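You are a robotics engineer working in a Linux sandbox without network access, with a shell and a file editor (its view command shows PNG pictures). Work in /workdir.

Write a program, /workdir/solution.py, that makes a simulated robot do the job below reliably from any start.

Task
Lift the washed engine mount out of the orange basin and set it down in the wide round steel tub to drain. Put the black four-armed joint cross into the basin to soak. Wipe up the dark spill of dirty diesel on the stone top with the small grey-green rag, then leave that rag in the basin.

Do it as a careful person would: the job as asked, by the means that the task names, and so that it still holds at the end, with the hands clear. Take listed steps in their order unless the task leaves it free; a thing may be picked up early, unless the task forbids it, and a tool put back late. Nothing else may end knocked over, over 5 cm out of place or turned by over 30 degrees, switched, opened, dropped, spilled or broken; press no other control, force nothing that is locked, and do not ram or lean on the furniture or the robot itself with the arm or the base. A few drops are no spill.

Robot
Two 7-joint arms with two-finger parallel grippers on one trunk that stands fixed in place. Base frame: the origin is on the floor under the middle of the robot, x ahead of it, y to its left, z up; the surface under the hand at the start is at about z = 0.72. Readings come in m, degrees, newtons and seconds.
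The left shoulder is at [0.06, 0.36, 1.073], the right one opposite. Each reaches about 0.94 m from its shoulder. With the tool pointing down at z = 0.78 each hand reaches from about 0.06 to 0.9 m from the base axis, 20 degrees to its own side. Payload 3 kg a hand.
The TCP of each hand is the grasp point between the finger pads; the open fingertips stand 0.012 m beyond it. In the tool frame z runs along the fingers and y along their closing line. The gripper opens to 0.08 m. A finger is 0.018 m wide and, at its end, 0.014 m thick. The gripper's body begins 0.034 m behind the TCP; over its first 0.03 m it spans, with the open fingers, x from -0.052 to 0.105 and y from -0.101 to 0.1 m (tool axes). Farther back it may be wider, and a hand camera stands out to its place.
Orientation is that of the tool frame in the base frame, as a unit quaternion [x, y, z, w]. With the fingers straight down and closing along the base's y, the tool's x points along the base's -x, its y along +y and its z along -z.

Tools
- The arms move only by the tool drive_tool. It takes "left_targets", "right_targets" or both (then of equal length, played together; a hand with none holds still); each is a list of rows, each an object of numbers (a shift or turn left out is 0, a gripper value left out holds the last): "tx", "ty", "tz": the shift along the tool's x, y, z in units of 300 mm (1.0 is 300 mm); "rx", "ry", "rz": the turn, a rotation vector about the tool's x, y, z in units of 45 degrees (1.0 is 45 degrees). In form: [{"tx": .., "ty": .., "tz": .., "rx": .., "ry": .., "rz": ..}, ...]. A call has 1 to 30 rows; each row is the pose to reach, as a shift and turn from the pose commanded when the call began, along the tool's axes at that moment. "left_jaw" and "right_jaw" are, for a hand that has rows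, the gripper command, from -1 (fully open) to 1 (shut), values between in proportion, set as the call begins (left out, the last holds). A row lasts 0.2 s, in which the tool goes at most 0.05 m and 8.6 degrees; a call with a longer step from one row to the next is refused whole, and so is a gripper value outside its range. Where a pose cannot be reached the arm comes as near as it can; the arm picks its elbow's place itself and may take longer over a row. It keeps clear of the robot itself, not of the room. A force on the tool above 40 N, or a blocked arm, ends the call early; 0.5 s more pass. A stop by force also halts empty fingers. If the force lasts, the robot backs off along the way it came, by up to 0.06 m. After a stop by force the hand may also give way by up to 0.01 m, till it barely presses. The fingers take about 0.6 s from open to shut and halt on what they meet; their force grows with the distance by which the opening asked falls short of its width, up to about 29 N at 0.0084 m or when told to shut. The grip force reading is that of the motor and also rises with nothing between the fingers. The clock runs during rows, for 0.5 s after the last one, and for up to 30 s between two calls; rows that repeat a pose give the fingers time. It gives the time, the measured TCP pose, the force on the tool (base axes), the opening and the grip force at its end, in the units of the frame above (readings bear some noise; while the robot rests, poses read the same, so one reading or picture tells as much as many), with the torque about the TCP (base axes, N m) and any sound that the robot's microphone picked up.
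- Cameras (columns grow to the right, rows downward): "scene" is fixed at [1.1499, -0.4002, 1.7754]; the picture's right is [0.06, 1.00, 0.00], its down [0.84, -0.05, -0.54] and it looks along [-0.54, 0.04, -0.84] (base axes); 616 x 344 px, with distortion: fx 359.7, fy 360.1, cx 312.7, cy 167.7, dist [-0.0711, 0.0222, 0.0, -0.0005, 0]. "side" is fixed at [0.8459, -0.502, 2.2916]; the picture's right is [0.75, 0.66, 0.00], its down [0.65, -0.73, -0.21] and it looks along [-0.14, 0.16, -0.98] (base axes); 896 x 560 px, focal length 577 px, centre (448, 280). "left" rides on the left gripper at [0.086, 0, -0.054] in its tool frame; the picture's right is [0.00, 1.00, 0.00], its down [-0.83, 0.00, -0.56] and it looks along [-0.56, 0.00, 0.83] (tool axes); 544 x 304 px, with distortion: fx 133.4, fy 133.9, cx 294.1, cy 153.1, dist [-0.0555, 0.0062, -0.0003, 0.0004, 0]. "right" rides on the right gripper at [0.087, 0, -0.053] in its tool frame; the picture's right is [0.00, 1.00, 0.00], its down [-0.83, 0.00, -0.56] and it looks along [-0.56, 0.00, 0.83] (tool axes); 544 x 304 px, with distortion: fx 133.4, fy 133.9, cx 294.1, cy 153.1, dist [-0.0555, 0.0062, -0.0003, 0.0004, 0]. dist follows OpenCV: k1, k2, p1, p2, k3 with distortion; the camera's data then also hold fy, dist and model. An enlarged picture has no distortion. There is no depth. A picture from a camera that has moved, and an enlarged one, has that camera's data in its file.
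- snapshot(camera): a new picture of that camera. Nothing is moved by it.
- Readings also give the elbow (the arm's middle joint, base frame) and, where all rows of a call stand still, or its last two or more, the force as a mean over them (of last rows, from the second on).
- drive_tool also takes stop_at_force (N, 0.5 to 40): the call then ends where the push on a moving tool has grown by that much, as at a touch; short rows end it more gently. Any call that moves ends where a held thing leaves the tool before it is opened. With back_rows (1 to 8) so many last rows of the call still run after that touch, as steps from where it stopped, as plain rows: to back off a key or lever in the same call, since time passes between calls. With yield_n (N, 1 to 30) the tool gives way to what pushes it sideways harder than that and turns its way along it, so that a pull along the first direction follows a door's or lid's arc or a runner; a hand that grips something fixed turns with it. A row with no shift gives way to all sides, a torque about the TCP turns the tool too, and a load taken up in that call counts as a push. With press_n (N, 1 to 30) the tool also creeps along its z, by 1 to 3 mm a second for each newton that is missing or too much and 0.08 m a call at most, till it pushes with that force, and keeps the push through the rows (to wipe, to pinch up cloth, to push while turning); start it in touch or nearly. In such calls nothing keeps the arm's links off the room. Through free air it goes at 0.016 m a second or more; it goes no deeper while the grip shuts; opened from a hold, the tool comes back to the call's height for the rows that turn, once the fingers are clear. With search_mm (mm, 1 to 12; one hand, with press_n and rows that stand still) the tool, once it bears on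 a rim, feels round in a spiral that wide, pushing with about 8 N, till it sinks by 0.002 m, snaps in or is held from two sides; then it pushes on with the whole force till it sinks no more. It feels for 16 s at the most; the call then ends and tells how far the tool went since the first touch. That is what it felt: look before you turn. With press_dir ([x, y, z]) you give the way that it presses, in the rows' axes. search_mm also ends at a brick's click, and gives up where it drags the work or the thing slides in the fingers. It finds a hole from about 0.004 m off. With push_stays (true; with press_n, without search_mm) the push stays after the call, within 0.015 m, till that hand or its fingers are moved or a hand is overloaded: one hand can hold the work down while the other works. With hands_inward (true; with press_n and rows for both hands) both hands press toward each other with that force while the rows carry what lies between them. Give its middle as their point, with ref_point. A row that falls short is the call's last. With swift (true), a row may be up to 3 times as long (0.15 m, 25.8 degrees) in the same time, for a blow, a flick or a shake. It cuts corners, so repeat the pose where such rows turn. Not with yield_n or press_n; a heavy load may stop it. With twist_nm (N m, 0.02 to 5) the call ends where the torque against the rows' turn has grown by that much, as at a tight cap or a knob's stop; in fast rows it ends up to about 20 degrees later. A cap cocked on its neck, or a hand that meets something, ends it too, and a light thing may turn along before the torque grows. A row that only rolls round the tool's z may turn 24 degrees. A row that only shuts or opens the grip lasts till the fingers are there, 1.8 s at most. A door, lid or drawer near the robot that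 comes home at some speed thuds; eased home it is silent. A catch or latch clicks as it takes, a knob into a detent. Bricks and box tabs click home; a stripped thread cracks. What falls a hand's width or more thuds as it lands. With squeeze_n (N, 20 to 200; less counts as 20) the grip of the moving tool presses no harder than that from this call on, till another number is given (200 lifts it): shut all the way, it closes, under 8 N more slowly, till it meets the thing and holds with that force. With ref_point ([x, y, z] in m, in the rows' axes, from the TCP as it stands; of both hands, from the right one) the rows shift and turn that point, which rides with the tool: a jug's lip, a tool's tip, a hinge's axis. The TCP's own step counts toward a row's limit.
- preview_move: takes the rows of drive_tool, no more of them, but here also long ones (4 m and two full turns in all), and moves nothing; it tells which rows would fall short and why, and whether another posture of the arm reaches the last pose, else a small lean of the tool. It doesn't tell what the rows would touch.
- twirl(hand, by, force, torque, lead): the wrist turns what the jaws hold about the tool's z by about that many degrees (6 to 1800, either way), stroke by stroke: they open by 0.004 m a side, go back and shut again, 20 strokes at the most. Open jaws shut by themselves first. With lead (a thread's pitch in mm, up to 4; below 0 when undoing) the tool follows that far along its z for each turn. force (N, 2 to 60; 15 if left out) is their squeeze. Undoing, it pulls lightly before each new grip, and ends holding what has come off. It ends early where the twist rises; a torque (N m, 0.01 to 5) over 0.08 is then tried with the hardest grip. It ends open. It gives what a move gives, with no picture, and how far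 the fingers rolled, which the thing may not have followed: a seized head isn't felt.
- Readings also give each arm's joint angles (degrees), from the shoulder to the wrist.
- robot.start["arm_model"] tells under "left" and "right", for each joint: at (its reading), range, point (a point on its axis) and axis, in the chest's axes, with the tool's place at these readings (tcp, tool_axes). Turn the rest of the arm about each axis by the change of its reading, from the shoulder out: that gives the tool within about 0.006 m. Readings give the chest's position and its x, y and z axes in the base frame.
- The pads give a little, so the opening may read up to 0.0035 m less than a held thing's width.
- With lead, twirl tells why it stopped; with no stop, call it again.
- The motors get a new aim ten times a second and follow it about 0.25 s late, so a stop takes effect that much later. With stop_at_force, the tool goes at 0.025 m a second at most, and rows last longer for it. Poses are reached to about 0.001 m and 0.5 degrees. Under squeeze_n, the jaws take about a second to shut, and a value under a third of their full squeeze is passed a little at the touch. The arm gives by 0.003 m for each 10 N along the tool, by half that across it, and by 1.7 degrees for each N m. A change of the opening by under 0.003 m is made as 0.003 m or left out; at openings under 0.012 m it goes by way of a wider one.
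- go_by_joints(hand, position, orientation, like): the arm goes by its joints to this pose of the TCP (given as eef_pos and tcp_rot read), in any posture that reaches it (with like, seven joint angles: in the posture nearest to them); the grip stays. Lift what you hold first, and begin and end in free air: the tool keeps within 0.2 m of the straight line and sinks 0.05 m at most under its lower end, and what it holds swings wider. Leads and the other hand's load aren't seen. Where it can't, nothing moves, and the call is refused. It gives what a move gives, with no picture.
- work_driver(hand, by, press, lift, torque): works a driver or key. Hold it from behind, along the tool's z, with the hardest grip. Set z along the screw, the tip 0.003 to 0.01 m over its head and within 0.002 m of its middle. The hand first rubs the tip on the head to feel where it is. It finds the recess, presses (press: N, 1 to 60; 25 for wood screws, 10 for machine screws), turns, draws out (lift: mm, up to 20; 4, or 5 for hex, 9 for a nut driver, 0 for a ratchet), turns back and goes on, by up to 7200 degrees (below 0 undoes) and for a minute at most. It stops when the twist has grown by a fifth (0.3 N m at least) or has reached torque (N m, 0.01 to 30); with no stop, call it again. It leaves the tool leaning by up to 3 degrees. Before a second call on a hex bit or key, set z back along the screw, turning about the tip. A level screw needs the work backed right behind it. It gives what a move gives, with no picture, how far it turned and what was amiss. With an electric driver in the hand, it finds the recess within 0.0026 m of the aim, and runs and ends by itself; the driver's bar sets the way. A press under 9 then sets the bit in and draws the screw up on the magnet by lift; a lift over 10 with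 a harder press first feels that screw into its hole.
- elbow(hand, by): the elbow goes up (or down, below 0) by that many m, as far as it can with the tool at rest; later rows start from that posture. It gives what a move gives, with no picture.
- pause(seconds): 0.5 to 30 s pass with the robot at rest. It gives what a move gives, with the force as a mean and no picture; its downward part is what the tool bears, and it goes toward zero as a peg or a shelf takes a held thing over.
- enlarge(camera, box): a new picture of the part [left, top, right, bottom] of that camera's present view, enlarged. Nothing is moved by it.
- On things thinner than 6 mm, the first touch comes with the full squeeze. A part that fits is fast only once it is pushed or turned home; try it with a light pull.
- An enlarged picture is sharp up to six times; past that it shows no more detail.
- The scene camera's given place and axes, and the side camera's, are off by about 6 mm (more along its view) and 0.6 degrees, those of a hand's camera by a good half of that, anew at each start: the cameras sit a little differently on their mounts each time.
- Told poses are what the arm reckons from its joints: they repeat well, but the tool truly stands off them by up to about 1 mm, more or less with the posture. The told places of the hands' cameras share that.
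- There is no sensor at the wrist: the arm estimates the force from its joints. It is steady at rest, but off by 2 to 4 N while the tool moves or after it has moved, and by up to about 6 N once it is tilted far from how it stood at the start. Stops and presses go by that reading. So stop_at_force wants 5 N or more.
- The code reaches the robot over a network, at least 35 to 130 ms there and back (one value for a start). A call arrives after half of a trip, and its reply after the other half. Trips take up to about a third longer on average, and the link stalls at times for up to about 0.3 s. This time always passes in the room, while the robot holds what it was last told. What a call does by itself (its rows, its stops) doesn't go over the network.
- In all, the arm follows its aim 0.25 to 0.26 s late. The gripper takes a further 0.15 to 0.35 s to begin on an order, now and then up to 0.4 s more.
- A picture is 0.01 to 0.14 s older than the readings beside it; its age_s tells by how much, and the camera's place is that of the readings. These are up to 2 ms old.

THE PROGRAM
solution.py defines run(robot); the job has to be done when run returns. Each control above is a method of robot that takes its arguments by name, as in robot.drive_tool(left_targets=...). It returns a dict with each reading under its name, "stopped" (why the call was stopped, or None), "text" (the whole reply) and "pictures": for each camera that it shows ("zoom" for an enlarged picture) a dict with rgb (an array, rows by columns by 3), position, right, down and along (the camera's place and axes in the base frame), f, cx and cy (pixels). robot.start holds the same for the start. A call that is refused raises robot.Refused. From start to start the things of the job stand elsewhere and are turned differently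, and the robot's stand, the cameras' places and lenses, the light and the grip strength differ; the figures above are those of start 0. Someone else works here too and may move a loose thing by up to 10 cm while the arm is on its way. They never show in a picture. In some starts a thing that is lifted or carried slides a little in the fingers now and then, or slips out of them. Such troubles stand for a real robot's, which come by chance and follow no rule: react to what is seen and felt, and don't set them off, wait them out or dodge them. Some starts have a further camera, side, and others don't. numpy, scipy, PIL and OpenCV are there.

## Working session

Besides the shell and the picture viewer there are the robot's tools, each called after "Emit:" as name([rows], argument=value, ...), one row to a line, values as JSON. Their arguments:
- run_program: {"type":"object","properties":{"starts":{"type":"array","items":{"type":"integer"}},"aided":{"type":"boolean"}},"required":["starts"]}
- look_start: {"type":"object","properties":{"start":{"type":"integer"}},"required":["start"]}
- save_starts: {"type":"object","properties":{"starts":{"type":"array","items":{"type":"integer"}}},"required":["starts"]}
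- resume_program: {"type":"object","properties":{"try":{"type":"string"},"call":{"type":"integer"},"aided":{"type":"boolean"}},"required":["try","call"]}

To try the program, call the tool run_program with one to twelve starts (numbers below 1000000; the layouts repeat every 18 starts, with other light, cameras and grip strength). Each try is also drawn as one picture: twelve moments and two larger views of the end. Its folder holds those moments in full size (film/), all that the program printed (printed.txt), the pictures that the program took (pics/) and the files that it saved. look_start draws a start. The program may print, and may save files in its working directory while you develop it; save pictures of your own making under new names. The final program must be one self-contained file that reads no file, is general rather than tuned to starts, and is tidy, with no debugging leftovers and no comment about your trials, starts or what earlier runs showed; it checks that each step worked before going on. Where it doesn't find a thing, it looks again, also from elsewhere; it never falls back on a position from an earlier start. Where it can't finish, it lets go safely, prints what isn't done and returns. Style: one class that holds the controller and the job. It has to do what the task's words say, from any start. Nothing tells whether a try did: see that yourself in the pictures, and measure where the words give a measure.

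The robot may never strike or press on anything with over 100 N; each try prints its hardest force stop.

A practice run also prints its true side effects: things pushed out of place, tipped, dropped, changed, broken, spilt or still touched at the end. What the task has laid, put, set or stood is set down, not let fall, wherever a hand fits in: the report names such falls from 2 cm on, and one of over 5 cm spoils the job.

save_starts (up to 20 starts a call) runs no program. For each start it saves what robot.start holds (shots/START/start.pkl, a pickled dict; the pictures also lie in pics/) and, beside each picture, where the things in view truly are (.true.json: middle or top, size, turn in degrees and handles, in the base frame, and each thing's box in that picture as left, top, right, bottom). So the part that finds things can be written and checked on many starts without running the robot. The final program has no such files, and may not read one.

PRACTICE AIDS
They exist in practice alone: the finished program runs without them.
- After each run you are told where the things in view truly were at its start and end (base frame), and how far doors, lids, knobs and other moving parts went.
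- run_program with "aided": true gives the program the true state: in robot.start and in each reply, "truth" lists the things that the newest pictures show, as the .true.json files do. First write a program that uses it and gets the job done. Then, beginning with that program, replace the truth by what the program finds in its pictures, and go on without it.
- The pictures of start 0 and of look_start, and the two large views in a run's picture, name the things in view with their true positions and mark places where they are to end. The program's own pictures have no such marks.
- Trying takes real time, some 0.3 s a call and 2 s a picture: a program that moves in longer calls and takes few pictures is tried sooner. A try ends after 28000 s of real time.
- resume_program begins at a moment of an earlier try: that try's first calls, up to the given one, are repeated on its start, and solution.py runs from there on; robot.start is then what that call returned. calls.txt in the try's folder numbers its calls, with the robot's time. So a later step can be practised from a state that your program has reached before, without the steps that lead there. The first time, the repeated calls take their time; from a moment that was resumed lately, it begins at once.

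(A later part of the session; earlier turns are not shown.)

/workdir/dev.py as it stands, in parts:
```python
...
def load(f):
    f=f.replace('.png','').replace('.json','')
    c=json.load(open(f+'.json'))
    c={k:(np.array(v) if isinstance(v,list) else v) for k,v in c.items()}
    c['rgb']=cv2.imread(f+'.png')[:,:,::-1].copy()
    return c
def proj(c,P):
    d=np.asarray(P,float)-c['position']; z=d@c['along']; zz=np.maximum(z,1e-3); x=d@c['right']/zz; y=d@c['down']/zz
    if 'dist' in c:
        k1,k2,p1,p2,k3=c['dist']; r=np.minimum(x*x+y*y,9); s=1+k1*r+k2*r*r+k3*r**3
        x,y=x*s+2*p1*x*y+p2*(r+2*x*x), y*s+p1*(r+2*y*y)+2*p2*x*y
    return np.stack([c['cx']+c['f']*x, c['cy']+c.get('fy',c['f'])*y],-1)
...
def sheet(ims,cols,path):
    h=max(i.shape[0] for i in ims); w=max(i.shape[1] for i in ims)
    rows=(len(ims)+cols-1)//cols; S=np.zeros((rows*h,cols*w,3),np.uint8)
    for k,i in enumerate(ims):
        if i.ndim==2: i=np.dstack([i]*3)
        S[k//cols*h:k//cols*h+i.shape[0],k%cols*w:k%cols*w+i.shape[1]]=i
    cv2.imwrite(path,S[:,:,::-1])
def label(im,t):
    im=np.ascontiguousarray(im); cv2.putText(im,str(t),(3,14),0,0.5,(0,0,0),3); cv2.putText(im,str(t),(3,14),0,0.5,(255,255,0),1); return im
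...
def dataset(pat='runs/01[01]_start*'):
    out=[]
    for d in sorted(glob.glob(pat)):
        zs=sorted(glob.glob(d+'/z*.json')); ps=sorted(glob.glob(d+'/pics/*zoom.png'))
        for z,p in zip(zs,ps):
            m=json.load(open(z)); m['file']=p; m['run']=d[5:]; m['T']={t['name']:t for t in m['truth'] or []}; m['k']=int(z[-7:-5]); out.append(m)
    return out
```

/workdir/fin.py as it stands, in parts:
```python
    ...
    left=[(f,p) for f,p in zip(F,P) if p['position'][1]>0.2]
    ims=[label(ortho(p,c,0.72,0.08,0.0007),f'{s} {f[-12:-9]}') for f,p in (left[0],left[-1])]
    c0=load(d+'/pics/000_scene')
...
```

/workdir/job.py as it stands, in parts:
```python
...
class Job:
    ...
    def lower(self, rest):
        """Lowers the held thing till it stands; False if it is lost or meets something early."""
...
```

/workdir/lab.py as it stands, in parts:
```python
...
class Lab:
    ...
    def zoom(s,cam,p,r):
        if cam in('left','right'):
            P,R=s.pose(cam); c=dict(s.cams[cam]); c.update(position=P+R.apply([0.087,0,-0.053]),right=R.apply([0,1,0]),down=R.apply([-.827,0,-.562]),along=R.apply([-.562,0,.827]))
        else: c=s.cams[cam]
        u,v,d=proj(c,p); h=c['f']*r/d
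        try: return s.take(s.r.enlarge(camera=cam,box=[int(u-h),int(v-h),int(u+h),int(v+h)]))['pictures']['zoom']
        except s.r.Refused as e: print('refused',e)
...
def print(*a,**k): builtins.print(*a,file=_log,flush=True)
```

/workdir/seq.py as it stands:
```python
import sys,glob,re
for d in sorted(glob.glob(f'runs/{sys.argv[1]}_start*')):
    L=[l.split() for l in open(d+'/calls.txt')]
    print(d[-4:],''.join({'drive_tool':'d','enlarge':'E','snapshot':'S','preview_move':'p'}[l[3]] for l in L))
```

View /workdir/runs/023_start2004/film.png

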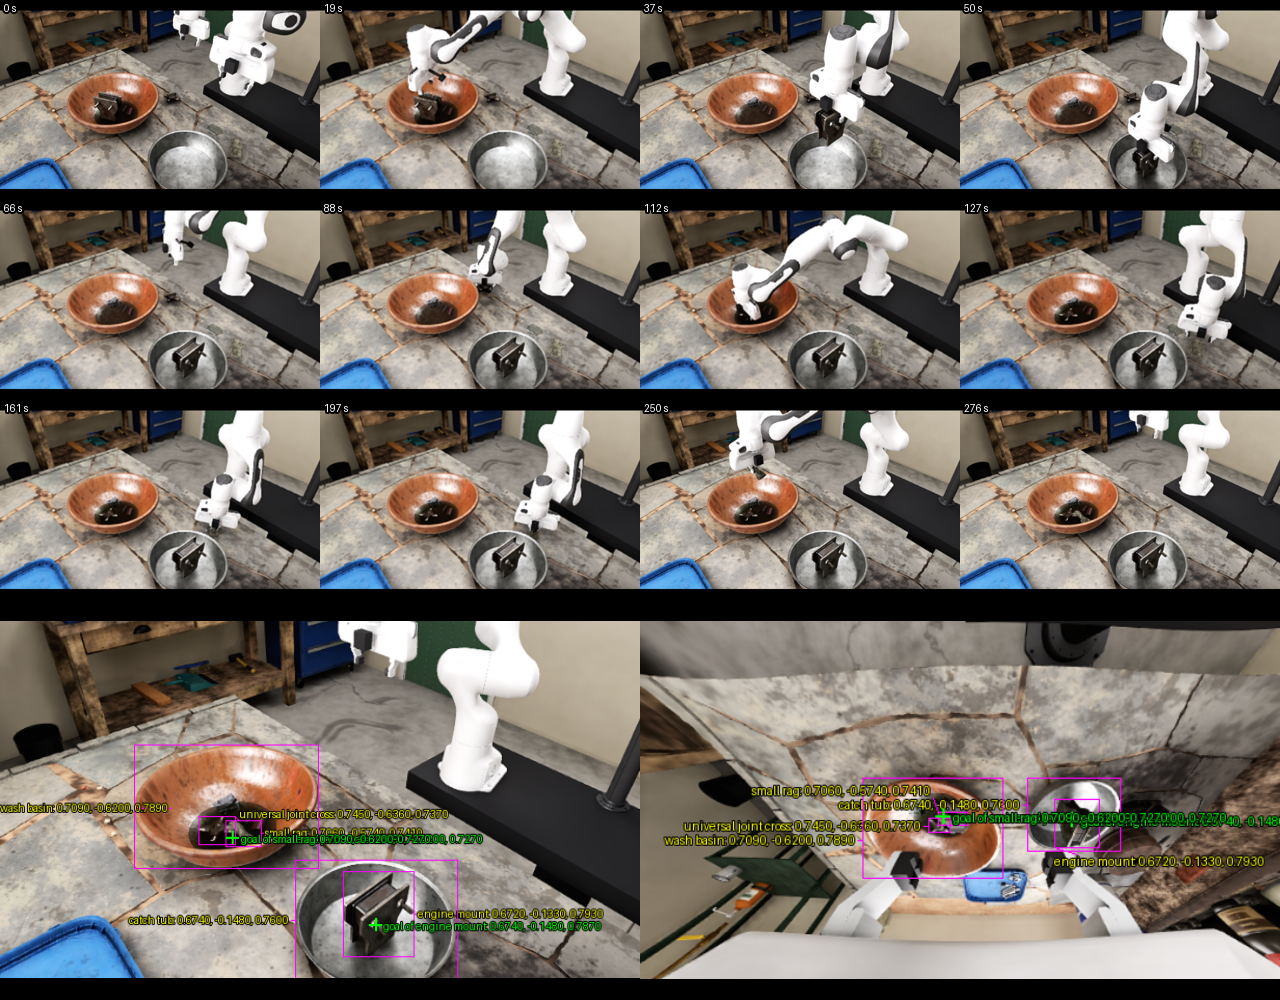

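```bash
cd /workdir && cat > ev.py <<'E'
import sys
from dev import *
rows=[]
for s in sys.argv[2:]:
    d=f'runs/{sys.argv[1]}_start{s}'
    F=[f for f in sorted(glob.glob(d+'/pics/*zoom.png')) if 44<=int(f[-12:-9])<=80][:8]
    ims=[]
    for f in F:
        p=load(f)
        # centre of the zoom on the top
        h,w=p['rgb'].shape[:2]
        r=p['along']+p['right']*(w/2-p['cx'])/p['f']+p['down']*(h/2-p['cy'])/p['f']
        c=p['position']+r*(0.74-p['position'][2])/r[2]
        ims.append(label(cv2.resize(p['rgb'],(200,170),interpolation=cv2.INTER_AREA),f'{s} {f[-12:-9]}'))
        print(s,f[-12:-9],np.round(p['position'],3))
    ims+= [np.zeros_like(ims[0])]*(8-len(ims))
    rows+=ims
    print(''.join(open(d+'/calls.txt').readlines()[40:66]).replace('\n','; ').replace(' s ',' ').replace('drive_tool','d').replace('preview_move','p').replace('enlarge','E'))
sheet(rows,8,'v/a.png')
E
python ev.py 023 2003 2004 2010
```

```text
2003 046 [ 3.340e-01 -1.000e-03  1.176e+00]
2003 049 [ 0.333 -0.33   1.176]
2003 051 [ 0.252 -0.272  1.035]
2003 055 [ 0.242 -0.174  1.019]
2003 059 [ 0.263 -0.197  0.839]
2003 067 [ 0.252 -0.271  1.035]
2003 071 [ 0.279 -0.146  1.033]
2003 075 [ 0.279 -0.146  0.854]
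41 62.1 E; 42 63.0 p; 43 64.9 d; 44 65.0 E; 45 65.4 p; 46 66.1 d; 47 67.9 d; 48 68.0 E; 49 72.7 d; 50 74.0 d; 51 76.6 d; 52 78.8 d; 53 81.9 d; 54 82.0 E; 55 83.1 p; 56 85.3 d; 57 85.4 E; 58 85.8 p; 59 86.5 d; 60 88.3 d; 61 88.3 E; 62 92.9 d; 63 94.2 d; 64 96.0 d; 65 98.8 d; 66 98.8 p; 
2004 045 [0.333 0.    1.176]
2004 048 [ 0.332 -0.331  1.173]
2004 050 [ 0.299 -0.546  1.034]
2004 053 [ 0.311 -0.507  1.035]
2004 058 [ 0.308 -0.506  0.854]
2004 063 [ 0.297 -0.552  1.034]
2004 067 [ 0.291 -0.703  1.035]
2004 071 [ 0.294 -0.7    0.854]
41 64.6 p; 42 65.9 d; 43 66.0 E; 44 66.3 p; 45 67.1 d; 46 68.8 d; 47 68.9 E; 48 73.4 d; 49 74.8 d; 50 77.3 d; 51 77.4 E; 52 78.0 p; 53 80.0 d; 54 80.0 E; 55 80.4 p; 56 81.1 d; 57 82.9 d; 58 82.9 E; 59 87.7 d; 60 89.0 d; 61 91.0 d; 62 93.9 d; 63 93.9 p; 64 97.8 d; 65 97.9 snapshot; 66 97.9 snapshot; 
2010 045 [ 3.320e-01 -1.000e-03  1.174e+00]
2010 048 [ 0.335 -0.33   1.176]
2010 050 [ 0.368 -0.287  1.034]
2010 054 [ 0.425 -0.204  1.035]
2010 058 [ 0.425 -0.205  0.855]
2010 068 [ 0.368 -0.286  1.034]
2010 071 [ 0.317 -0.271  1.035]
2010 076 [ 0.318 -0.27   0.855]
41 62.9 E; 42 63.6 p; 43 66.2 d; 44 66.3 E; 45 66.9 p; 46 67.7 d; 47 69.5 d; 48 69.5 E; 49 74.3 d; 50 75.6 d; 51 77.4 d; 52 79.3 d; 53 81.3 d; 54 84.5 d; 55 84.5 E; 56 85.3 p; 57 86.5 d; 58 86.6 E; 59 87.0 p; 60 87.8 d; 61 89.7 d; 62 89.8 E; 63 94.5 d; 64 95.9 d; 65 97.8 d; 66 100.6 d; 
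```

View /workdir/v/a.png

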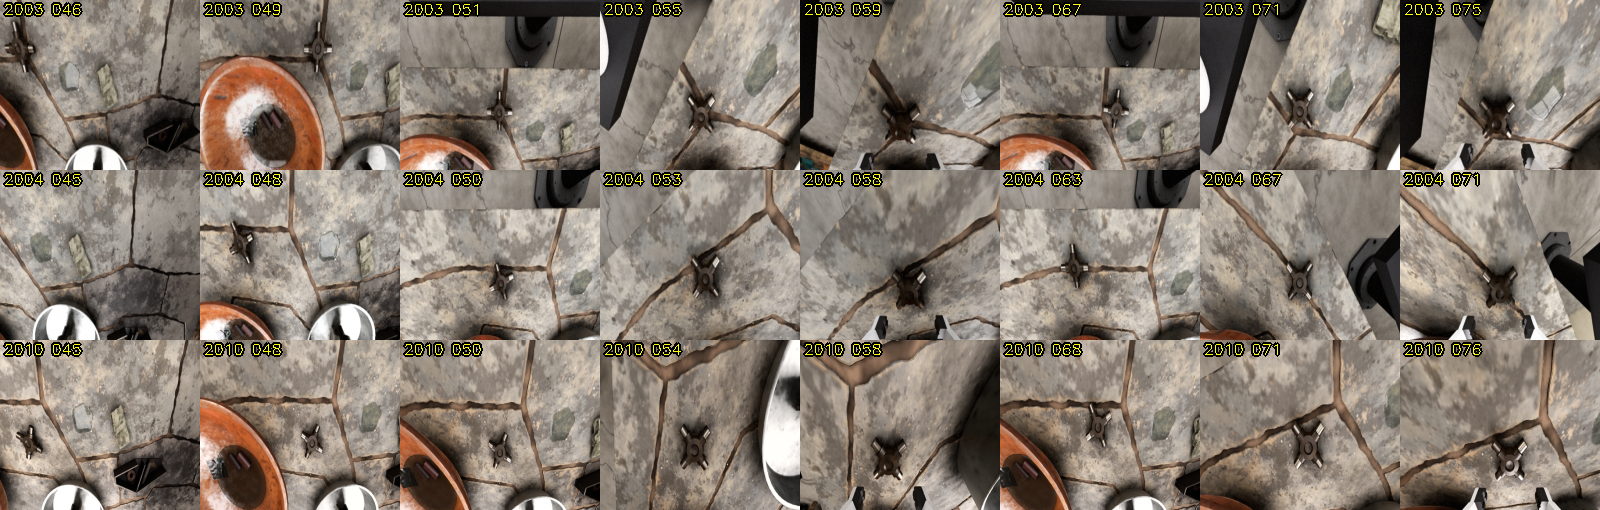

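```bash
cd /workdir && cmp job.py solution.py && cp job.py final.py && cat > solution.py <<'E'
def run(robot):
    s = robot.start
    for k in ("time", "stopped", "right_eef_pos", "right_wrist_force", "right_opening", "right_finger_force"):
        print(k, s.get(k))
    print([l for l in s.get("text", "").splitlines() if "sound" in l.lower() or "stop" in l.lower() or "heard" in l.lower()])
    print([(t["name"], t.get("middle")) for t in s.get("truth") or [] if "cross" in t["name"]])
E
```

```text
(no output)
```

Emit:
resume_program(try="023_start2004", call=48)

```text
start 2004: the program ran to its end; ended at 73 s after 0 calls; force stops 1, the hardest at 40 N; side effects: joint cross is still touched; picture: runs/024_start2004/film.png
truly, at the start (base frame, m): engine mount middle [0.756, -0.617, 0.793], turned 120.0 degrees; catch tub middle [0.674, -0.148, 0.76], turned 90.0 degrees; universal joint cross middle [0.39, -0.54, 0.733], turned 111.0 degrees; wash basin middle [0.709, -0.62, 0.789], turned -90.0 degrees; small rag middle [0.422, -0.075, 0.729], its own corners [[0.389, -0.115, 0.72], [0.391, -0.115, 0.72], [0.39, -0.116, 0.723], [0.39, -0.112, 0.728]], 23% lying open
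truly, at the end (base frame, m): engine mount middle [0.672, -0.133, 0.793], turned -180.0 degrees; catch tub middle [0.674, -0.148, 0.76], turned 90.0 degrees; universal joint cross middle [0.354, -0.634, 0.736], turned 91.0 degrees; wash basin middle [0.709, -0.62, 0.789], turned -90.0 degrees; small rag middle [0.422, -0.075, 0.729], its own corners [[0.389, -0.115, 0.72], [0.391, -0.115, 0.72], [0.39, -0.116, 0.723], [0.39, -0.112, 0.728]], 23% lying open; emery paper middle [0.646, -0.593, 0.734], its own corners [[0.639, -0.622, 0.724], [0.677, -0.589, 0.724], [0.652, -0.563, 0.724], [0.614, -0.596, 0.73]], 84% lying open; wash rag middle [0.668, -0.711, 0.733], its own corners [[0.639, -0.739, 0.75], [0.701, -0.74, 0.74], [0.698, -0.681, 0.724], [0.636, -0.679, 0.729]], 98% lying open
time 73.4
stopped stopped in row 20 (right hand): the force on the tool passed its limit at 40 N (the readings are from after the stop); the commanded pose is now the measured one
right_eef_pos [0.3869, -0.5435, 0.7497]
right_wrist_force [0.0, 3.4, 4.7]
right_opening 0.0798
right_finger_force 0.1
['stops so far: 1, the hardest at 40 N', 'stopped in row 20 (right hand): the force on the tool passed its limit at 40 N (the readings are from after the stop); the commanded pose is now the measured one']
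[]
```

Emit:
resume_program(try="023_start2003", call=51)

```text
start 2003: the program ran to its end; ended at 77 s after 0 calls; force stops 0; side effects: none; picture: runs/025_start2003/film.png
truly, at the start (base frame, m): engine mount middle [0.617, -0.46, 0.793], turned 120.0 degrees; catch tub middle [0.704, -0.02, 0.76], turned 90.0 degrees; universal joint cross middle [0.34, -0.273, 0.733], turned -90.0 degrees; wash basin middle [0.57, -0.463, 0.789], turned -90.0 degrees; small rag middle [0.422, 0.025, 0.729], its own corners [[0.389, -0.015, 0.72], [0.391, -0.015, 0.72], [0.39, -0.016, 0.723], [0.39, -0.012, 0.728]], 23% lying open; stud nut middle [0.61, -0.423, 0.832], turned 120.0 degrees; emery paper middle [0.508, -0.436, 0.734], its own corners [[0.501, -0.465, 0.724], [0.538, -0.432, 0.724], [0.512, -0.406, 0.724], [0.475, -0.439, 0.73]], 83% lying open; stud nut middle [0.646, -0.485, 0.832], turned 120.0 degrees; wash rag middle [0.529, -0.554, 0.733], its own corners [[0.5, -0.582, 0.75], [0.561, -0.584, 0.741], [0.559, -0.524, 0.724], [0.497, -0.523, 0.729]], 96% lying open
truly, at the end (base frame, m): engine mount middle [0.7, 0.003, 0.793], turned 180.0 degrees; catch tub middle [0.704, -0.02, 0.76], turned 89.0 degrees; universal joint cross middle [0.334, -0.216, 0.733], turned -104.0 degrees; wash basin middle [0.57, -0.463, 0.789], turned -90.0 degrees; small rag middle [0.422, 0.025, 0.729], its own corners [[0.389, -0.015, 0.72], [0.391, -0.015, 0.72], [0.39, -0.016, 0.723], [0.39, -0.012, 0.728]], 23% lying open; emery paper middle [0.508, -0.436, 0.734], its own corners [[0.501, -0.465, 0.724], [0.538, -0.432, 0.724], [0.513, -0.406, 0.724], [0.475, -0.439, 0.73]], 83% lying open; wash rag middle [0.529, -0.554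, 0.733], its own corners [[0.5, -0.582, 0.75], [0.561, -0.584, 0.741], [0.559, -0.524, 0.724], [0.497, -0.523, 0.729]], 96% lying open; stud nut middle [0.664, 0.016, 0.832], turned 180.0 degrees; mount bracket middle [0.55, 0.303, 0.745], turned -90.0 degrees
time 76.6
stopped None
right_eef_pos [0.3382, -0.2709, 0.7377]
right_wrist_force [-0.9, 1.5, 0.3]
right_opening 0.0
right_finger_force 21.3
[]
[]
```

Emit:
resume_program(try="023_start2010", call=52)

```text
start 2010: the program ran to its end; ended at 79 s after 0 calls; force stops 0; side effects: joint cross was dropped, not set down; universal joint cross was let fall 7 cm into its place; picture: runs/026_start2010/film.png
truly, at the start (base frame, m): engine mount middle [0.617, -0.598, 0.793], turned 120.0 degrees; catch tub middle [0.702, -0.128, 0.76], turned 90.0 degrees; universal joint cross middle [0.455, -0.287, 0.733], turned -118.0 degrees; wash basin middle [0.57, -0.601, 0.789], turned -90.0 degrees; small rag middle [0.422, 0.075, 0.729], its own corners [[0.389, 0.035, 0.72], [0.391, 0.035, 0.72], [0.39, 0.034, 0.723], [0.39, 0.038, 0.728]], 23% lying open; stud nut middle [0.61, -0.561, 0.832], turned 120.0 degrees; emery paper middle [0.507, -0.574, 0.734], its own corners [[0.5, -0.603, 0.724], [0.538, -0.57, 0.724], [0.512, -0.544, 0.724], [0.475, -0.577, 0.73]], 83% lying open; stud nut middle [0.646, -0.623, 0.832], turned 120.0 degrees; mount bracket middle [0.55, 0.166, 0.745], turned -90.0 degrees; wash rag middle [0.529, -0.692, 0.733], its own corners [[0.5, -0.72, 0.75], [0.561, -0.722, 0.741], [0.559, -0.662, 0.724], [0.497, -0.661, 0.729]], 96% lying open
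truly, at the end (base frame, m): engine mount middle [0.703, -0.109, 0.793], turned -180.0 degrees; catch tub middle [0.702, -0.128, 0.76], turned 90.0 degrees; universal joint cross middle [0.4, -0.293, 0.735], turned -150.0 degrees; wash basin middle [0.57, -0.601, 0.789], turned -90.0 degrees; small rag middle [0.422, 0.075, 0.729], its own corners [[0.389, 0.035, 0.72], [0.391, 0.035, 0.72], [0.39, 0.034, 0.723], [0.39, 0.038, 0.728]], 23% lying open; stud nut middle [0.667, -0.097, 0.832], turned -180.0 degrees; emery paper middle [0.507, -0.574, 0.734], its own corners [[0.5, -0.603, 0.724], [0.538, -0.57, 0.724], [0.512, -0.544, 0.724], [0.475, -0.577, 0.73]], 83% lying open; stud nut middle [0.739, -0.096, 0.832], turned -180.0 degrees; wash rag middle [0.529, -0.692, 0.733], its own corners [[0.5, -0.72, 0.75], [0.561, -0.722, 0.741], [0.559, -0.662, 0.724], [0.497, -0.661, 0.729]], 97% lying open
time 79.3
stopped stopped in row 7 (right hand): the held thing left the tool; the commanded pose is now the measured one
right_eef_pos [0.4555, -0.2854, 0.8587]
right_wrist_force [-1.1, -0.8, -1.0]
right_opening 0.0
right_finger_force 22.7
['stopped in row 7 (right hand): the held thing left the tool; the commanded pose is now the measured one']
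[]
```

```bash
cd /workdir && cp final.py solution.py && md5sum solution.py && for d in $(ls -dt runs/* | head -3); do echo == $d; cat $d/printed.txt; done
```

```text
1d78381bf5842df3c963989a47bce1f6  solution.py
== runs/026_start2010
time 79.3
stopped stopped in row 7 (right hand): the held thing left the tool; the commanded pose is now the measured one
right_eef_pos [0.4555, -0.2854, 0.8587]
right_wrist_force [-1.1, -0.8, -1.0]
right_opening 0.0
right_finger_force 22.7
['stopped in row 7 (right hand): the held thing left the tool; the commanded pose is now the measured one']
[]
== runs/025_start2003
time 76.6
stopped None
right_eef_pos [0.3382, -0.2709, 0.7377]
right_wrist_force [-0.9, 1.5, 0.3]
right_opening 0.0
right_finger_force 21.3
[]
[]
== runs/024_start2004
time 73.4
stopped stopped in row 20 (right hand): the force on the tool passed its limit at 40 N (the readings are from after the stop); the commanded pose is now the measured one
right_eef_pos [0.3869, -0.5435, 0.7497]
right_wrist_force [0.0, 3.4, 4.7]
right_opening 0.0798
right_finger_force 0.1
['stops so far: 1, the hardest at 40 N', 'stopped in row 20 (right hand): the force on the tool passed its limit at 40 N (the readings are from after the stop); the commanded pose is now the measured one']
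[]
```

Emit:
run_program(starts=[2013,2014,2015,2016,2017,2018,3001,3002,3003,3004,3005,3006])

```text
start 2013: the program ran to its end; ended at 312 s after 177 calls; force stops 2, the hardest at 40 N; side effects: none; picture: runs/027_start2013/film.png
truly, at the start (base frame, m): engine mount middle [0.748, -0.467, 0.793], turned 120.0 degrees; catch tub middle [0.831, -0.08, 0.76], turned -90.0 degrees; universal joint cross middle [0.328, -0.387, 0.733], turned 111.0 degrees; wash basin middle [0.701, -0.47, 0.789], turned -90.0 degrees; small rag middle [0.422, 0.075, 0.729], its own corners [[0.389, 0.035, 0.72], [0.391, 0.035, 0.72], [0.39, 0.034, 0.723], [0.39, 0.038, 0.728]], 23% lying open; stud nut middle [0.741, -0.43, 0.832], turned 120.0 degrees; emery paper middle [0.638, -0.443, 0.734], its own corners [[0.631, -0.472, 0.724], [0.669, -0.44, 0.724], [0.644, -0.413, 0.724], [0.606, -0.446, 0.73]], 84% lying open; stud nut middle [0.777, -0.492, 0.832], turned 120.0 degrees; wash rag middle [0.66, -0.56, 0.733], its own corners [[0.631, -0.588, 0.75], [0.693, -0.59, 0.74], [0.69, -0.531, 0.724], [0.629, -0.529, 0.729]], 97% lying open
truly, at the end (base frame, m): engine mount middle [0.793, -0.08, 0.793], turned -180.0 degrees; catch tub middle [0.831, -0.08, 0.76], turned -90.0 degrees; universal joint cross middle [0.729, -0.476, 0.737], turned 135.0 degrees; wash basin middle [0.701, -0.47, 0.789], turned -90.0 degrees; small rag middle [0.684, -0.418, 0.739], its own corners [[0.712, -0.46, 0.749], [0.713, -0.459, 0.75], [0.713, -0.463, 0.75], [0.708, -0.466, 0.75]], 18% lying open

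start 2014: the program ran to its end; ended at 253 s after 131 calls; force stops 0; side effects: none; picture: runs/027_start2014/film.png
truly, at the start (base frame, m): engine mount middle [0.742, -0.567, 0.793], turned 120.0 degrees; catch tub middle [0.825, -0.18, 0.76], turned -90.0 degrees; universal joint cross middle [0.358, -0.508, 0.733], turned -34.0 degrees; wash basin middle [0.695, -0.57, 0.789], turned -90.0 degrees; small rag middle [0.422, -0.025, 0.729], its own corners [[0.389, -0.065, 0.72], [0.391, -0.065, 0.72], [0.39, -0.066, 0.723], [0.39, -0.062, 0.728]], 23% lying open; mount bracket middle [0.675, 0.197, 0.745], turned -90.0 degrees
truly, at the end (base frame, m): engine mount middle [0.828, -0.157, 0.793], turned -180.0 degrees; catch tub middle [0.825, -0.18, 0.76], turned -90.0 degrees; universal joint cross middle [0.738, -0.591, 0.737], turned -38.0 degrees; wash basin middle [0.695, -0.57, 0.789], turned -90.0 degrees; small rag middle [0.698, -0.52, 0.737], its own corners [[0.644, -0.541, 0.736], [0.646, -0.544, 0.735], [0.644, -0.542, 0.737], [0.644, -0.531, 0.741]], 20% lying open; pebble middle [0.484, 0.621, 0.952], turned 42.0 degrees
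truly, parts that move: ball stud turns from 0 (shut) to 22 (open) degrees: -0 at the start, -0 to -0 on the way, -0 at the end

start 2015: the program ran to its end; ended at 256 s after 132 calls; force stops 0; side effects: none; picture: runs/027_start2015/film.png
truly, at the start (base frame, m): engine mount middle [0.617, -0.645, 0.793], turned 120.0 degrees; catch tub middle [0.708, -0.181, 0.76], turned -5.0 degrees; universal joint cross middle [0.341, -0.334, 0.733], turned 166.0 degrees; wash basin middle [0.57, -0.648, 0.789], turned -90.0 degrees; small rag middle [0.422, -0.025, 0.729], its own corners [[0.389, -0.065, 0.72], [0.391, -0.065, 0.72], [0.39, -0.066, 0.723], [0.39, -0.062, 0.728]], 23% lying open; mount bracket middle [0.55, 0.119, 0.745], turned -90.0 degrees
truly, at the end (base frame, m): engine mount middle [0.707, -0.163, 0.793], turned 180.0 degrees; catch tub middle [0.708, -0.181, 0.76], turned -5.0 degrees; universal joint cross middle [0.608, -0.655, 0.737], turned 135.0 degrees; wash basin middle [0.57, -0.648, 0.789], turned -90.0 degrees; small rag middle [0.567, -0.593, 0.741], its own corners [[0.589, -0.644, 0.748], [0.592, -0.642, 0.749], [0.591, -0.644, 0.749], [0.584, -0.647, 0.749]], 18% lying open; pebble middle [0.484, 0.621, 0.952], turned 42.0 degrees

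start 2016: the program ran to its end; ended at 116 s after 73 calls; force stops 0; side effects: joint cross on the floor; picture: runs/027_start2016/film.png
truly, at the start (base frame, m): engine mount middle [0.738, -0.517, 0.793], turned 120.0 degrees; catch tub middle [0.688, -0.05, 0.76], turned 4.0 degrees; universal joint cross middle [0.352, -0.368, 0.733], turned 163.0 degrees; wash basin middle [0.691, -0.52, 0.789], turned -90.0 degrees; small rag middle [0.472, 0.025, 0.729], its own corners [[0.439, -0.015, 0.72], [0.441, -0.015, 0.72], [0.44, -0.016, 0.723], [0.44, -0.012, 0.728]], 23% lying open; stud nut middle [0.731, -0.48, 0.832], turned 120.0 degrees; emery paper middle [0.628, -0.493, 0.734], its own corners [[0.621, -0.522, 0.724], [0.659, -0.489, 0.724], [0.634, -0.463, 0.724], [0.596, -0.496, 0.73]], 82% lying open
truly, at the end (base frame, m): engine mount middle [0.672, -0.029, 0.793], turned 180.0 degrees; catch tub middle [0.688, -0.05, 0.76], turned 4.0 degrees; universal joint cross middle [-0.068, -0.567, 0.013], turned -159.0 degrees; wash basin middle [0.691, -0.52, 0.789], turned -90.0 degrees; small rag middle [0.472, 0.025, 0.729], its own corners [[0.439, -0.015, 0.72], [0.441, -0.015, 0.72], [0.44, -0.016, 0.723], [0.44, -0.012, 0.728]], 23% lying open; pebble middle [0.534, 0.671, 0.952], turned 42.0 degrees
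Stopped, as the cross is nowhere to be seen. Not done: put the joint cross into the basin; wipe up the spill; leave the rag in the basin.

start 2017: the program ran to its end; ended at 269 s after 141 calls; force stops 0; side effects: none; picture: runs/027_start2017/film.png
truly, at the start (base frame, m): engine mount middle [0.617, -0.685, 0.793], turned 120.0 degrees; catch tub middle [0.716, -0.238, 0.76], turned 82.0 degrees; universal joint cross middle [0.428, -0.315, 0.733], turned 40.0 degrees; wash basin middle [0.57, -0.688, 0.789], turned -90.0 degrees; small rag middle [0.422, -0.025, 0.729], its own corners [[0.389, -0.065, 0.72], [0.391, -0.065, 0.72], [0.39, -0.066, 0.723], [0.39, -0.062, 0.728]], 23% lying open; stud nut middle [0.61, -0.648, 0.832], turned 120.0 degrees; stud nut middle [0.646, -0.71, 0.832], turned 120.0 degrees; emery paper middle [0.508, -0.661, 0.734], its own corners [[0.501, -0.69, 0.724], [0.539, -0.657, 0.724], [0.514, -0.631, 0.724], [0.476, -0.664, 0.73]], 84% lying open; wash rag middle [0.529, -0.779, 0.733], its own corners [[0.5, -0.807, 0.75], [0.562, -0.808, 0.74], [0.559, -0.749, 0.724], [0.497, -0.748, 0.729]], 95% lying open
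truly, at the end (base frame, m): engine mount middle [0.711, -0.218, 0.793], turned -180.0 degrees; catch tub middle [0.716, -0.238, 0.76], turned 82.0 degrees; universal joint cross middle [0.609, -0.698, 0.737], turned 45.0 degrees; wash basin middle [0.57, -0.688, 0.789], turned -90.0 degrees; small rag middle [0.568, -0.636, 0.739], its own corners [[0.591, -0.682, 0.749], [0.594, -0.681, 0.75], [0.592, -0.685, 0.749], [0.586, -0.688, 0.75]], 19% lying open; pebble middle [0.484, 0.621, 0.952], turned 42.0 degrees

start 2018: the program ran to its end; ended at 254 s after 131 calls; force stops 0; side effects: none; picture: runs/027_start2018/film.png
truly, at the start (base frame, m): engine mount middle [0.667, -0.631, 0.793], turned 120.0 degrees; catch tub middle [0.675, -0.213, 0.76], turned -2.0 degrees; universal joint cross middle [0.451, -0.314, 0.733], turned 0.0 degrees; wash basin middle [0.62, -0.634, 0.789], turned -90.0 degrees; small rag middle [0.472, 0.025, 0.729], its own corners [[0.439, -0.015, 0.72], [0.441, -0.015, 0.72], [0.44, -0.016, 0.723], [0.44, -0.012, 0.728]], 23% lying open; mount bracket middle [0.6, 0.132, 0.745], turned -90.0 degrees
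truly, at the end (base frame, m): engine mount middle [0.676, -0.193, 0.793], turned -180.0 degrees; catch tub middle [0.675, -0.213, 0.76], turned -2.0 degrees; universal joint cross middle [0.66, -0.648, 0.737], turned -90.0 degrees; wash basin middle [0.62, -0.634, 0.789], turned -90.0 degrees; small rag middle [0.624, -0.586, 0.738], its own corners [[0.571, -0.61, 0.734], [0.574, -0.613, 0.733], [0.574, -0.61, 0.735], [0.575, -0.6, 0.741]], 20% lying open; pebble middle [0.534, 0.671, 0.952], turned 42.0 degrees

start 3001: the program ran to its end; ended at 256 s after 131 calls; force stops 0; side effects: none; picture: runs/027_start3001/film.png
truly, at the start (base frame, m): engine mount middle [0.667, -0.607, 0.793], turned 120.0 degrees; catch tub middle [0.75, -0.22, 0.76], turned -90.0 degrees; universal joint cross middle [0.485, -0.267, 0.733], turned -22.0 degrees; wash basin middle [0.62, -0.61, 0.789], turned -90.0 degrees; small rag middle [0.472, 0.025, 0.729], its own corners [[0.439, -0.015, 0.72], [0.441, -0.015, 0.72], [0.44, -0.016, 0.723], [0.44, -0.012, 0.728]], 23% lying open; stud nut middle [0.66, -0.57, 0.832], turned 120.0 degrees; mount bracket middle [0.6, 0.157, 0.745], turned -90.0 degrees; stud nut middle [0.696, -0.632, 0.832], turned 120.0 degrees; emery paper middle [0.557, -0.583, 0.734], its own corners [[0.551, -0.612, 0.724], [0.588, -0.579, 0.724], [0.562, -0.553, 0.724], [0.525, -0.586, 0.73]], 83% lying open
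truly, at the end (base frame, m): engine mount middle [0.751, -0.2, 0.793], turned -180.0 degrees; catch tub middle [0.75, -0.22, 0.76], turned -90.0 degrees; universal joint cross middle [0.666, -0.631, 0.737], turned -39.0 degrees; wash basin middle [0.62, -0.61, 0.789], turned -90.0 degrees; small rag middle [0.625, -0.564, 0.735], its own corners [[0.571, -0.586, 0.734], [0.573, -0.587, 0.733], [0.571, -0.586, 0.734], [0.571, -0.579, 0.738]], 20% lying open; pebble middle [0.534, 0.671, 0.952], turned 42.0 degrees

start 3002: the program ran to its end; ended at 77 s after 68 calls; force stops 0; side effects: none; picture: runs/027_start3002/film.png
truly, at the start (base frame, m): engine mount middle [0.617, -0.519, 0.793], turned 120.0 degrees; catch tub middle [0.7, -0.132, 0.76], turned -90.0 degrees; universal joint cross middle [0.34, -0.332, 0.733], turned -90.0 degrees; wash basin middle [0.57, -0.522, 0.789], turned -90.0 degrees; small rag middle [0.422, -0.025, 0.729], its own corners [[0.389, -0.065, 0.72], [0.391, -0.065, 0.72], [0.39, -0.066, 0.723], [0.39, -0.062, 0.728]], 23% lying open; stud nut middle [0.61, -0.482, 0.832], turned 120.0 degrees; emery paper middle [0.507, -0.495, 0.734], its own corners [[0.501, -0.524, 0.724], [0.538, -0.491, 0.724], [0.512, -0.465, 0.724], [0.475, -0.498, 0.73]], 82% lying open; stud nut middle [0.646, -0.544, 0.832], turned 120.0 degrees; wash rag middle [0.529, -0.613, 0.733], its own corners [[0.5, -0.64, 0.75], [0.561, -0.643, 0.741], [0.559, -0.583, 0.724], [0.497, -0.582, 0.729]], 95% lying open
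truly, at the end (base frame, m): engine mount middle [0.7, -0.118, 0.793], turned 180.0 degrees; catch tub middle [0.7, -0.132, 0.76], turned -90.0 degrees; universal joint cross middle [0.384, -0.388, 0.733], turned -99.0 degrees; wash basin middle [0.57, -0.522, 0.789], turned -90.0 degrees; small rag middle [0.422, -0.025, 0.729], its own corners [[0.389, -0.065, 0.72], [0.391, -0.065, 0.72], [0.39, -0.066, 0.723], [0.39, -0.062, 0.728]], 23% lying open; pebble middle [0.484, 0.621, 0.952], turned 42.0 degrees; emery paper middle [0.507, -0.495, 0.734], its own corners [[0.501, -0.524, 0.724], [0.538, -0.491, 0.724], [0.512, -0.465, 0.724], [0.475, -0.498, 0.73]], 82% lying open
Stopped, as the hand has no room to grip the cross. Not done: put the joint cross into the basin; wipe up the spill; leave the rag in the basin.

start 3003: the program ran to its end; ended at 289 s after 153 calls; force stops 0; side effects: none; picture: runs/027_start3003/film.png
truly, at the start (base frame, m): engine mount middle [0.748, -0.467, 0.793], turned 120.0 degrees; catch tub middle [0.831, -0.08, 0.76], turned -90.0 degrees; universal joint cross middle [0.328, -0.387, 0.733], turned 111.0 degrees; wash basin middle [0.701, -0.47, 0.789], turned -90.0 degrees; small rag middle [0.422, 0.075, 0.729], its own corners [[0.389, 0.035, 0.72], [0.391, 0.035, 0.72], [0.39, 0.034, 0.723], [0.39, 0.038, 0.728]], 23% lying open; emery paper middle [0.638, -0.443, 0.734], its own corners [[0.631, -0.472, 0.724], [0.669, -0.44, 0.724], [0.644, -0.413, 0.724], [0.606, -0.446, 0.73]], 84% lying open; stud nut middle [0.741, -0.43, 0.832], turned 120.0 degrees
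truly, at the end (base frame, m): engine mount middle [0.789, -0.071, 0.793], turned -180.0 degrees; catch tub middle [0.831, -0.08, 0.76], turned -90.0 degrees; universal joint cross middle [0.742, -0.481, 0.737], turned 135.0 degrees; wash basin middle [0.701, -0.47, 0.789], turned -90.0 degrees; small rag middle [0.701, -0.42, 0.741], its own corners [[0.723, -0.469, 0.748], [0.73, -0.464, 0.748], [0.729, -0.465, 0.749], [0.713, -0.473, 0.746]], 18% lying open

start 3004: the program ran to its end; ended at 253 s after 131 calls; force stops 0; side effects: none; picture: runs/027_start3004/film.png
truly, at the start (base frame, m): engine mount middle [0.742, -0.567, 0.793], turned 120.0 degrees; catch tub middle [0.825, -0.18, 0.76], turned -90.0 degrees; universal joint cross middle [0.358, -0.508, 0.733], turned -34.0 degrees; wash basin middle [0.695, -0.57, 0.789], turned -90.0 degrees; small rag middle [0.422, -0.025, 0.729], its own corners [[0.389, -0.065, 0.72], [0.391, -0.065, 0.72], [0.39, -0.066, 0.723], [0.39, -0.062, 0.728]], 23% lying open
truly, at the end (base frame, m): engine mount middle [0.824, -0.159, 0.793], turned -180.0 degrees; catch tub middle [0.825, -0.18, 0.76], turned -90.0 degrees; universal joint cross middle [0.74, -0.592, 0.737], turned -39.0 degrees; wash basin middle [0.695, -0.57, 0.789], turned -90.0 degrees; small rag middle [0.701, -0.524, 0.737], its own corners [[0.651, -0.546, 0.73], [0.653, -0.546, 0.729], [0.65, -0.545, 0.732], [0.65, -0.537, 0.739]], 20% lying open; pebble middle [0.484, 0.621, 0.952], turned 42.0 degrees

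start 3005: the program ran to its end; ended at 257 s after 131 calls; force stops 0; side effects: none; picture: runs/027_start3005/film.png
truly, at the start (base frame, m): engine mount middle [0.617, -0.645, 0.793], turned 120.0 degrees; catch tub middle [0.708, -0.181, 0.76], turned -5.0 degrees; universal joint cross middle [0.341, -0.334, 0.733], turned 166.0 degrees; wash basin middle [0.57, -0.648, 0.789], turned -90.0 degrees; small rag middle [0.422, -0.025, 0.729], its own corners [[0.389, -0.065, 0.72], [0.391, -0.065, 0.72], [0.39, -0.066, 0.723], [0.39, -0.062, 0.728]], 23% lying open; mount bracket middle [0.55, 0.119, 0.745], turned -90.0 degrees
truly, at the end (base frame, m): engine mount middle [0.706, -0.165, 0.793], turned 180.0 degrees; catch tub middle [0.708, -0.181, 0.76], turned -5.0 degrees; universal joint cross middle [0.608, -0.662, 0.737], turned 135.0 degrees; wash basin middle [0.57, -0.648, 0.789], turned -90.0 degrees; small rag middle [0.567, -0.602, 0.74], its own corners [[0.589, -0.652, 0.748], [0.591, -0.65, 0.749], [0.589, -0.653, 0.748], [0.581, -0.655, 0.747]], 19% lying open; pebble middle [0.484, 0.621, 0.952], turned 42.0 degrees

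start 3006: the program ran to its end; ended at 263 s after 133 calls; force stops 0; side effects: none; picture: runs/027_start3006/film.png
truly, at the start (base frame, m): engine mount middle [0.738, -0.517, 0.793], turned 120.0 degrees; catch tub middle [0.688, -0.05, 0.76], turned 4.0 degrees; universal joint cross middle [0.352, -0.368, 0.733], turned 163.0 degrees; wash basin middle [0.691, -0.52, 0.789], turned -90.0 degrees; small rag middle [0.472, 0.025, 0.729], its own corners [[0.439, -0.015, 0.72], [0.441, -0.015, 0.72], [0.44, -0.016, 0.723], [0.44, -0.012, 0.728]], 23% lying open; mount bracket middle [0.671, 0.247, 0.745], turned -90.0 degrees; stud nut middle [0.731, -0.48, 0.832], turned 120.0 degrees
truly, at the end (base frame, m): engine mount middle [0.688, -0.037, 0.793], turned 180.0 degrees; catch tub middle [0.688, -0.05, 0.76], turned 4.0 degrees; universal joint cross middle [0.731, -0.532, 0.737], turned 135.0 degrees; wash basin middle [0.691, -0.52, 0.789], turned -90.0 degrees; small rag middle [0.691, -0.467, 0.739], its own corners [[0.709, -0.51, 0.749], [0.717, -0.508, 0.746], [0.722, -0.512, 0.751], [0.716, -0.515, 0.753]], 20% lying open; pebble middle [0.534, 0.671, 0.952], turned 42.0 degrees
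```

```bash
cd /workdir && python seq.py 027 && python ev.py 027 2016 3002 2013 3003 2017
```

```text
2013 dEEEEdSdSddEpdEpddEddddddEpdEpddEddddddEpdEpddEddddpppdSSddSSddEddEdEdEpdEpppppddEddEpdEpddEddddpdSSdddSSddEdEddEpdEpddEddddpddddddEddddddddddddddddEpdEpddEdddddEEpdSSdddSSddEdd
2014 dEEEEdSdSddEpdEpddEddddpdSSddSSddEddEdEpdEpddEddddpdSSdddSSddEdEddEpdEpddEddddpddddddEddddddddddddddddEpdEpddEdddddEEpdSSdddSSddEdd
2015 dEEEdSdSddEpdEpddEddddpdSSdddSSddEddEdEpdEpddEddddpdSSdddSSddEdEddEpdEpddEddddpddddddEddddddddddddddddEpdEpddEdddddEEEpdSSdddSSddEdd
2016 dEEEEdSdSddEpdEpddEddddpdSSddSSddEddEdEdEpdEpddEddddddEdEdEdEdEdEdEdEEEdd
2017 dEEEdSdSddEpdEpddEddddpdSSddSSddEddEdEpdEpddEddEpdEpddEddddpdSSdddSSddEdEddEpdEpddEddddpddddddEddddddddddddddddEpdEpddEdddddEEEpdSSdddSSddEdd
2018 dEEEdSdSddEpdEpddEddddpdSSddSSddEddEdEpdEpddEddddpdSSdddSSddEdEddEpdEpddEddddpddddddEddddddddddddddddEpdEpddEdddddEEEpdSSdddSSddEdd
3001 dEEEdSdSddEpdEpddEddddpdSSddSSddEddEdEpdEpddEddddpdSSdddSSddEdEddEpdEpddEddddpddddddEddddddddddddddddEpdEpddEdddddEEEpdSSdddSSddEdd
3002 dEEEEdSdSddEpdEpddEddddpdSSddSSddEddEdEdEpdEpddEddEpppppppppppppppdd
3003 dEEEdSdSddEpdEpddEddddpppdSSddSSddEddEdEdEpdEpppppddEddddddEpdEpddEddddpdSSdddSSddEdEddEpdEpddEddddpddddddEddddddddddddddddEpdEpddEdddddEEEpdSSdddSSddEdd
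3004 dEEEEdSdSddEpdEpddEddddpdSSddSSddEddEdEpdEpddEddddpdSSdddSSddEdEddEpdEpddEddddpddddddEddddddddddddddddEpdEpddEdddddEEpdSSdddSSddEdd
3005 dEEEdSdSddEpdEpddEddddpdSSddSSddEddEdEpdEpddEddddpdSSdddSSddEdEddEpdEpddEddddpddddddEddddddddddddddddEpdEpddEdddddEEEpdSSdddSSddEdd
3006 dEEEdSdSddEpdEpddEddddpdSSddSSddEddEdEdEpdEpddEddddpdSSdddSSddEdEddEpdEpddEddddpddddddEddddddddddddddddEpdEpddEdddddEEEpdSSdddSSddEdd
2016 045 [ 3.330e-01 -1.000e-03  1.174e+00]
2016 048 [ 0.334 -0.33   1.175]
2016 050 [ 0.263 -0.368  1.034]
2016 053 [ 0.273 -0.409  1.034]
2016 058 [ 0.271 -0.41   0.855]
2016 067 [ 0.26  -0.368  1.035]
2016 070 [ 0.334 -0.33   1.175]
2016 072 [ 0.333 -0.651  1.171]
41 62.8 E; 42 63.6 p; 43 65.2 d; 44 65.3 E; 45 65.7 p; 46 66.5 d; 47 70.0 d; 48 70.1 E; 49 74.9 d; 50 76.3 d; 51 78.1 d; 52 80.0 d; 53 82.0 d; 54 84.2 d; 55 84.3 E; 56 86.2 d; 57 86.3 E; 58 89.1 d; 59 89.2 E; 60 93.8 d; 61 93.8 E; 62 97.2 d; 63 97.3 E; 64 99.9 d; 65 100.0 E; 66 104.4 d; 
3002 045 [ 0.335 -0.     1.176]
3002 048 [ 0.332 -0.33   1.175]
3002 050 [ 0.253 -0.336  1.034]
3002 053 [ 0.275 -0.275  1.035]
3002 058 [ 0.274 -0.272  0.854]
3002 062 [ 0.265 -0.362  1.034]
41 58.8 E; 42 59.6 p; 43 61.6 d; 44 61.6 E; 45 62.0 p; 46 63.0 d; 47 65.2 d; 48 65.3 E; 49 66.8 d; 50 69.9 d; 51 69.9 E; 52 73.1 p; 53 73.2 p; 54 73.2 p; 55 73.3 p; 56 73.3 p; 57 73.4 p; 58 73.4 p; 59 73.5 p; 60 73.5 p; 61 73.6 p; 62 73.7 p; 63 73.7 p; 64 73.8 p; 65 73.8 p; 66 73.9 p; 
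2013 047 [ 0.647 -0.481  1.09 ]
2013 051 [ 0.672 -0.399  1.09 ]
2013 055 [ 0.671 -0.397  0.975]
2013 076 [ 0.651 -0.114  1.091]
2013 080 [ 0.334 -0.     1.175]
41 55.5 p; 42 57.6 d; 43 57.7 E; 44 58.1 p; 45 58.8 d; 46 60.2 d; 47 60.2 E; 48 66.5 d; 49 67.9 d; 50 69.6 d; 51 72.3 d; 52 72.4 p; 53 72.5 p; 54 72.5 p; 55 76.2 d; 56 76.3 snapshot; 57 76.3 snapshot; 58 83.5 d; 59 89.5 d; 60 89.6 snapshot; 61 89.6 snapshot; 62 92.2 d; 63 94.1 d; 64 94.1 E; 65 96.4 d; 66 98.7 d; 
3003 047 [3.350e-01 1.000e-03 1.176e+00]
3003 049 [ 0.332 -0.331  1.174]
3003 052 [ 0.253 -0.386  1.034]
3003 055 [ 0.247 -0.347  1.034]
3003 064 [ 0.258 -0.353  0.863]
3003 073 [ 0.252 -0.389  1.035]
3003 076 [ 0.241 -0.386  1.036]
41 65.8 d; 42 66.0 E; 43 66.7 p; 44 68.9 d; 45 69.0 E; 46 69.4 p; 47 69.5 p; 48 69.6 p; 49 69.8 p; 50 69.9 p; 51 70.7 d; 52 74.5 d; 53 74.6 E; 54 79.2 d; 55 80.7 d; 56 82.7 d; 57 84.2 d; 58 86.4 d; 59 88.7 d; 60 88.8 E; 61 89.5 p; 62 90.7 d; 63 90.8 E; 64 91.3 p; 65 92.1 d; 66 93.9 d; 
2017 044 [ 0.333 -0.329  1.173]
2017 046 [ 0.34  -0.315  1.035]
2017 050 [ 0.34  -0.306  1.035]
2017 054 [ 0.34  -0.306  0.855]
2017 058 [ 0.338 -0.314  1.034]
2017 061 [ 0.386 -0.259  1.035]
2017 066 [ 0.385 -0.268  0.855]
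41 59.8 E; 42 60.2 p; 43 61.0 d; 44 62.9 d; 45 63.0 E; 46 64.6 d; 47 66.2 d; 48 66.2 E; 49 67.0 p; 50 68.1 d; 51 68.2 E; 52 68.6 p; 53 69.4 d; 54 71.2 d; 55 71.2 E; 56 76.0 d; 57 77.3 d; 58 79.3 d; 59 82.3 d; 60 82.4 p; 61 86.6 d; 62 86.6 snapshot; 63 86.7 snapshot; 64 93.3 d; 65 95.1 d; 66 100.8 d; 
```

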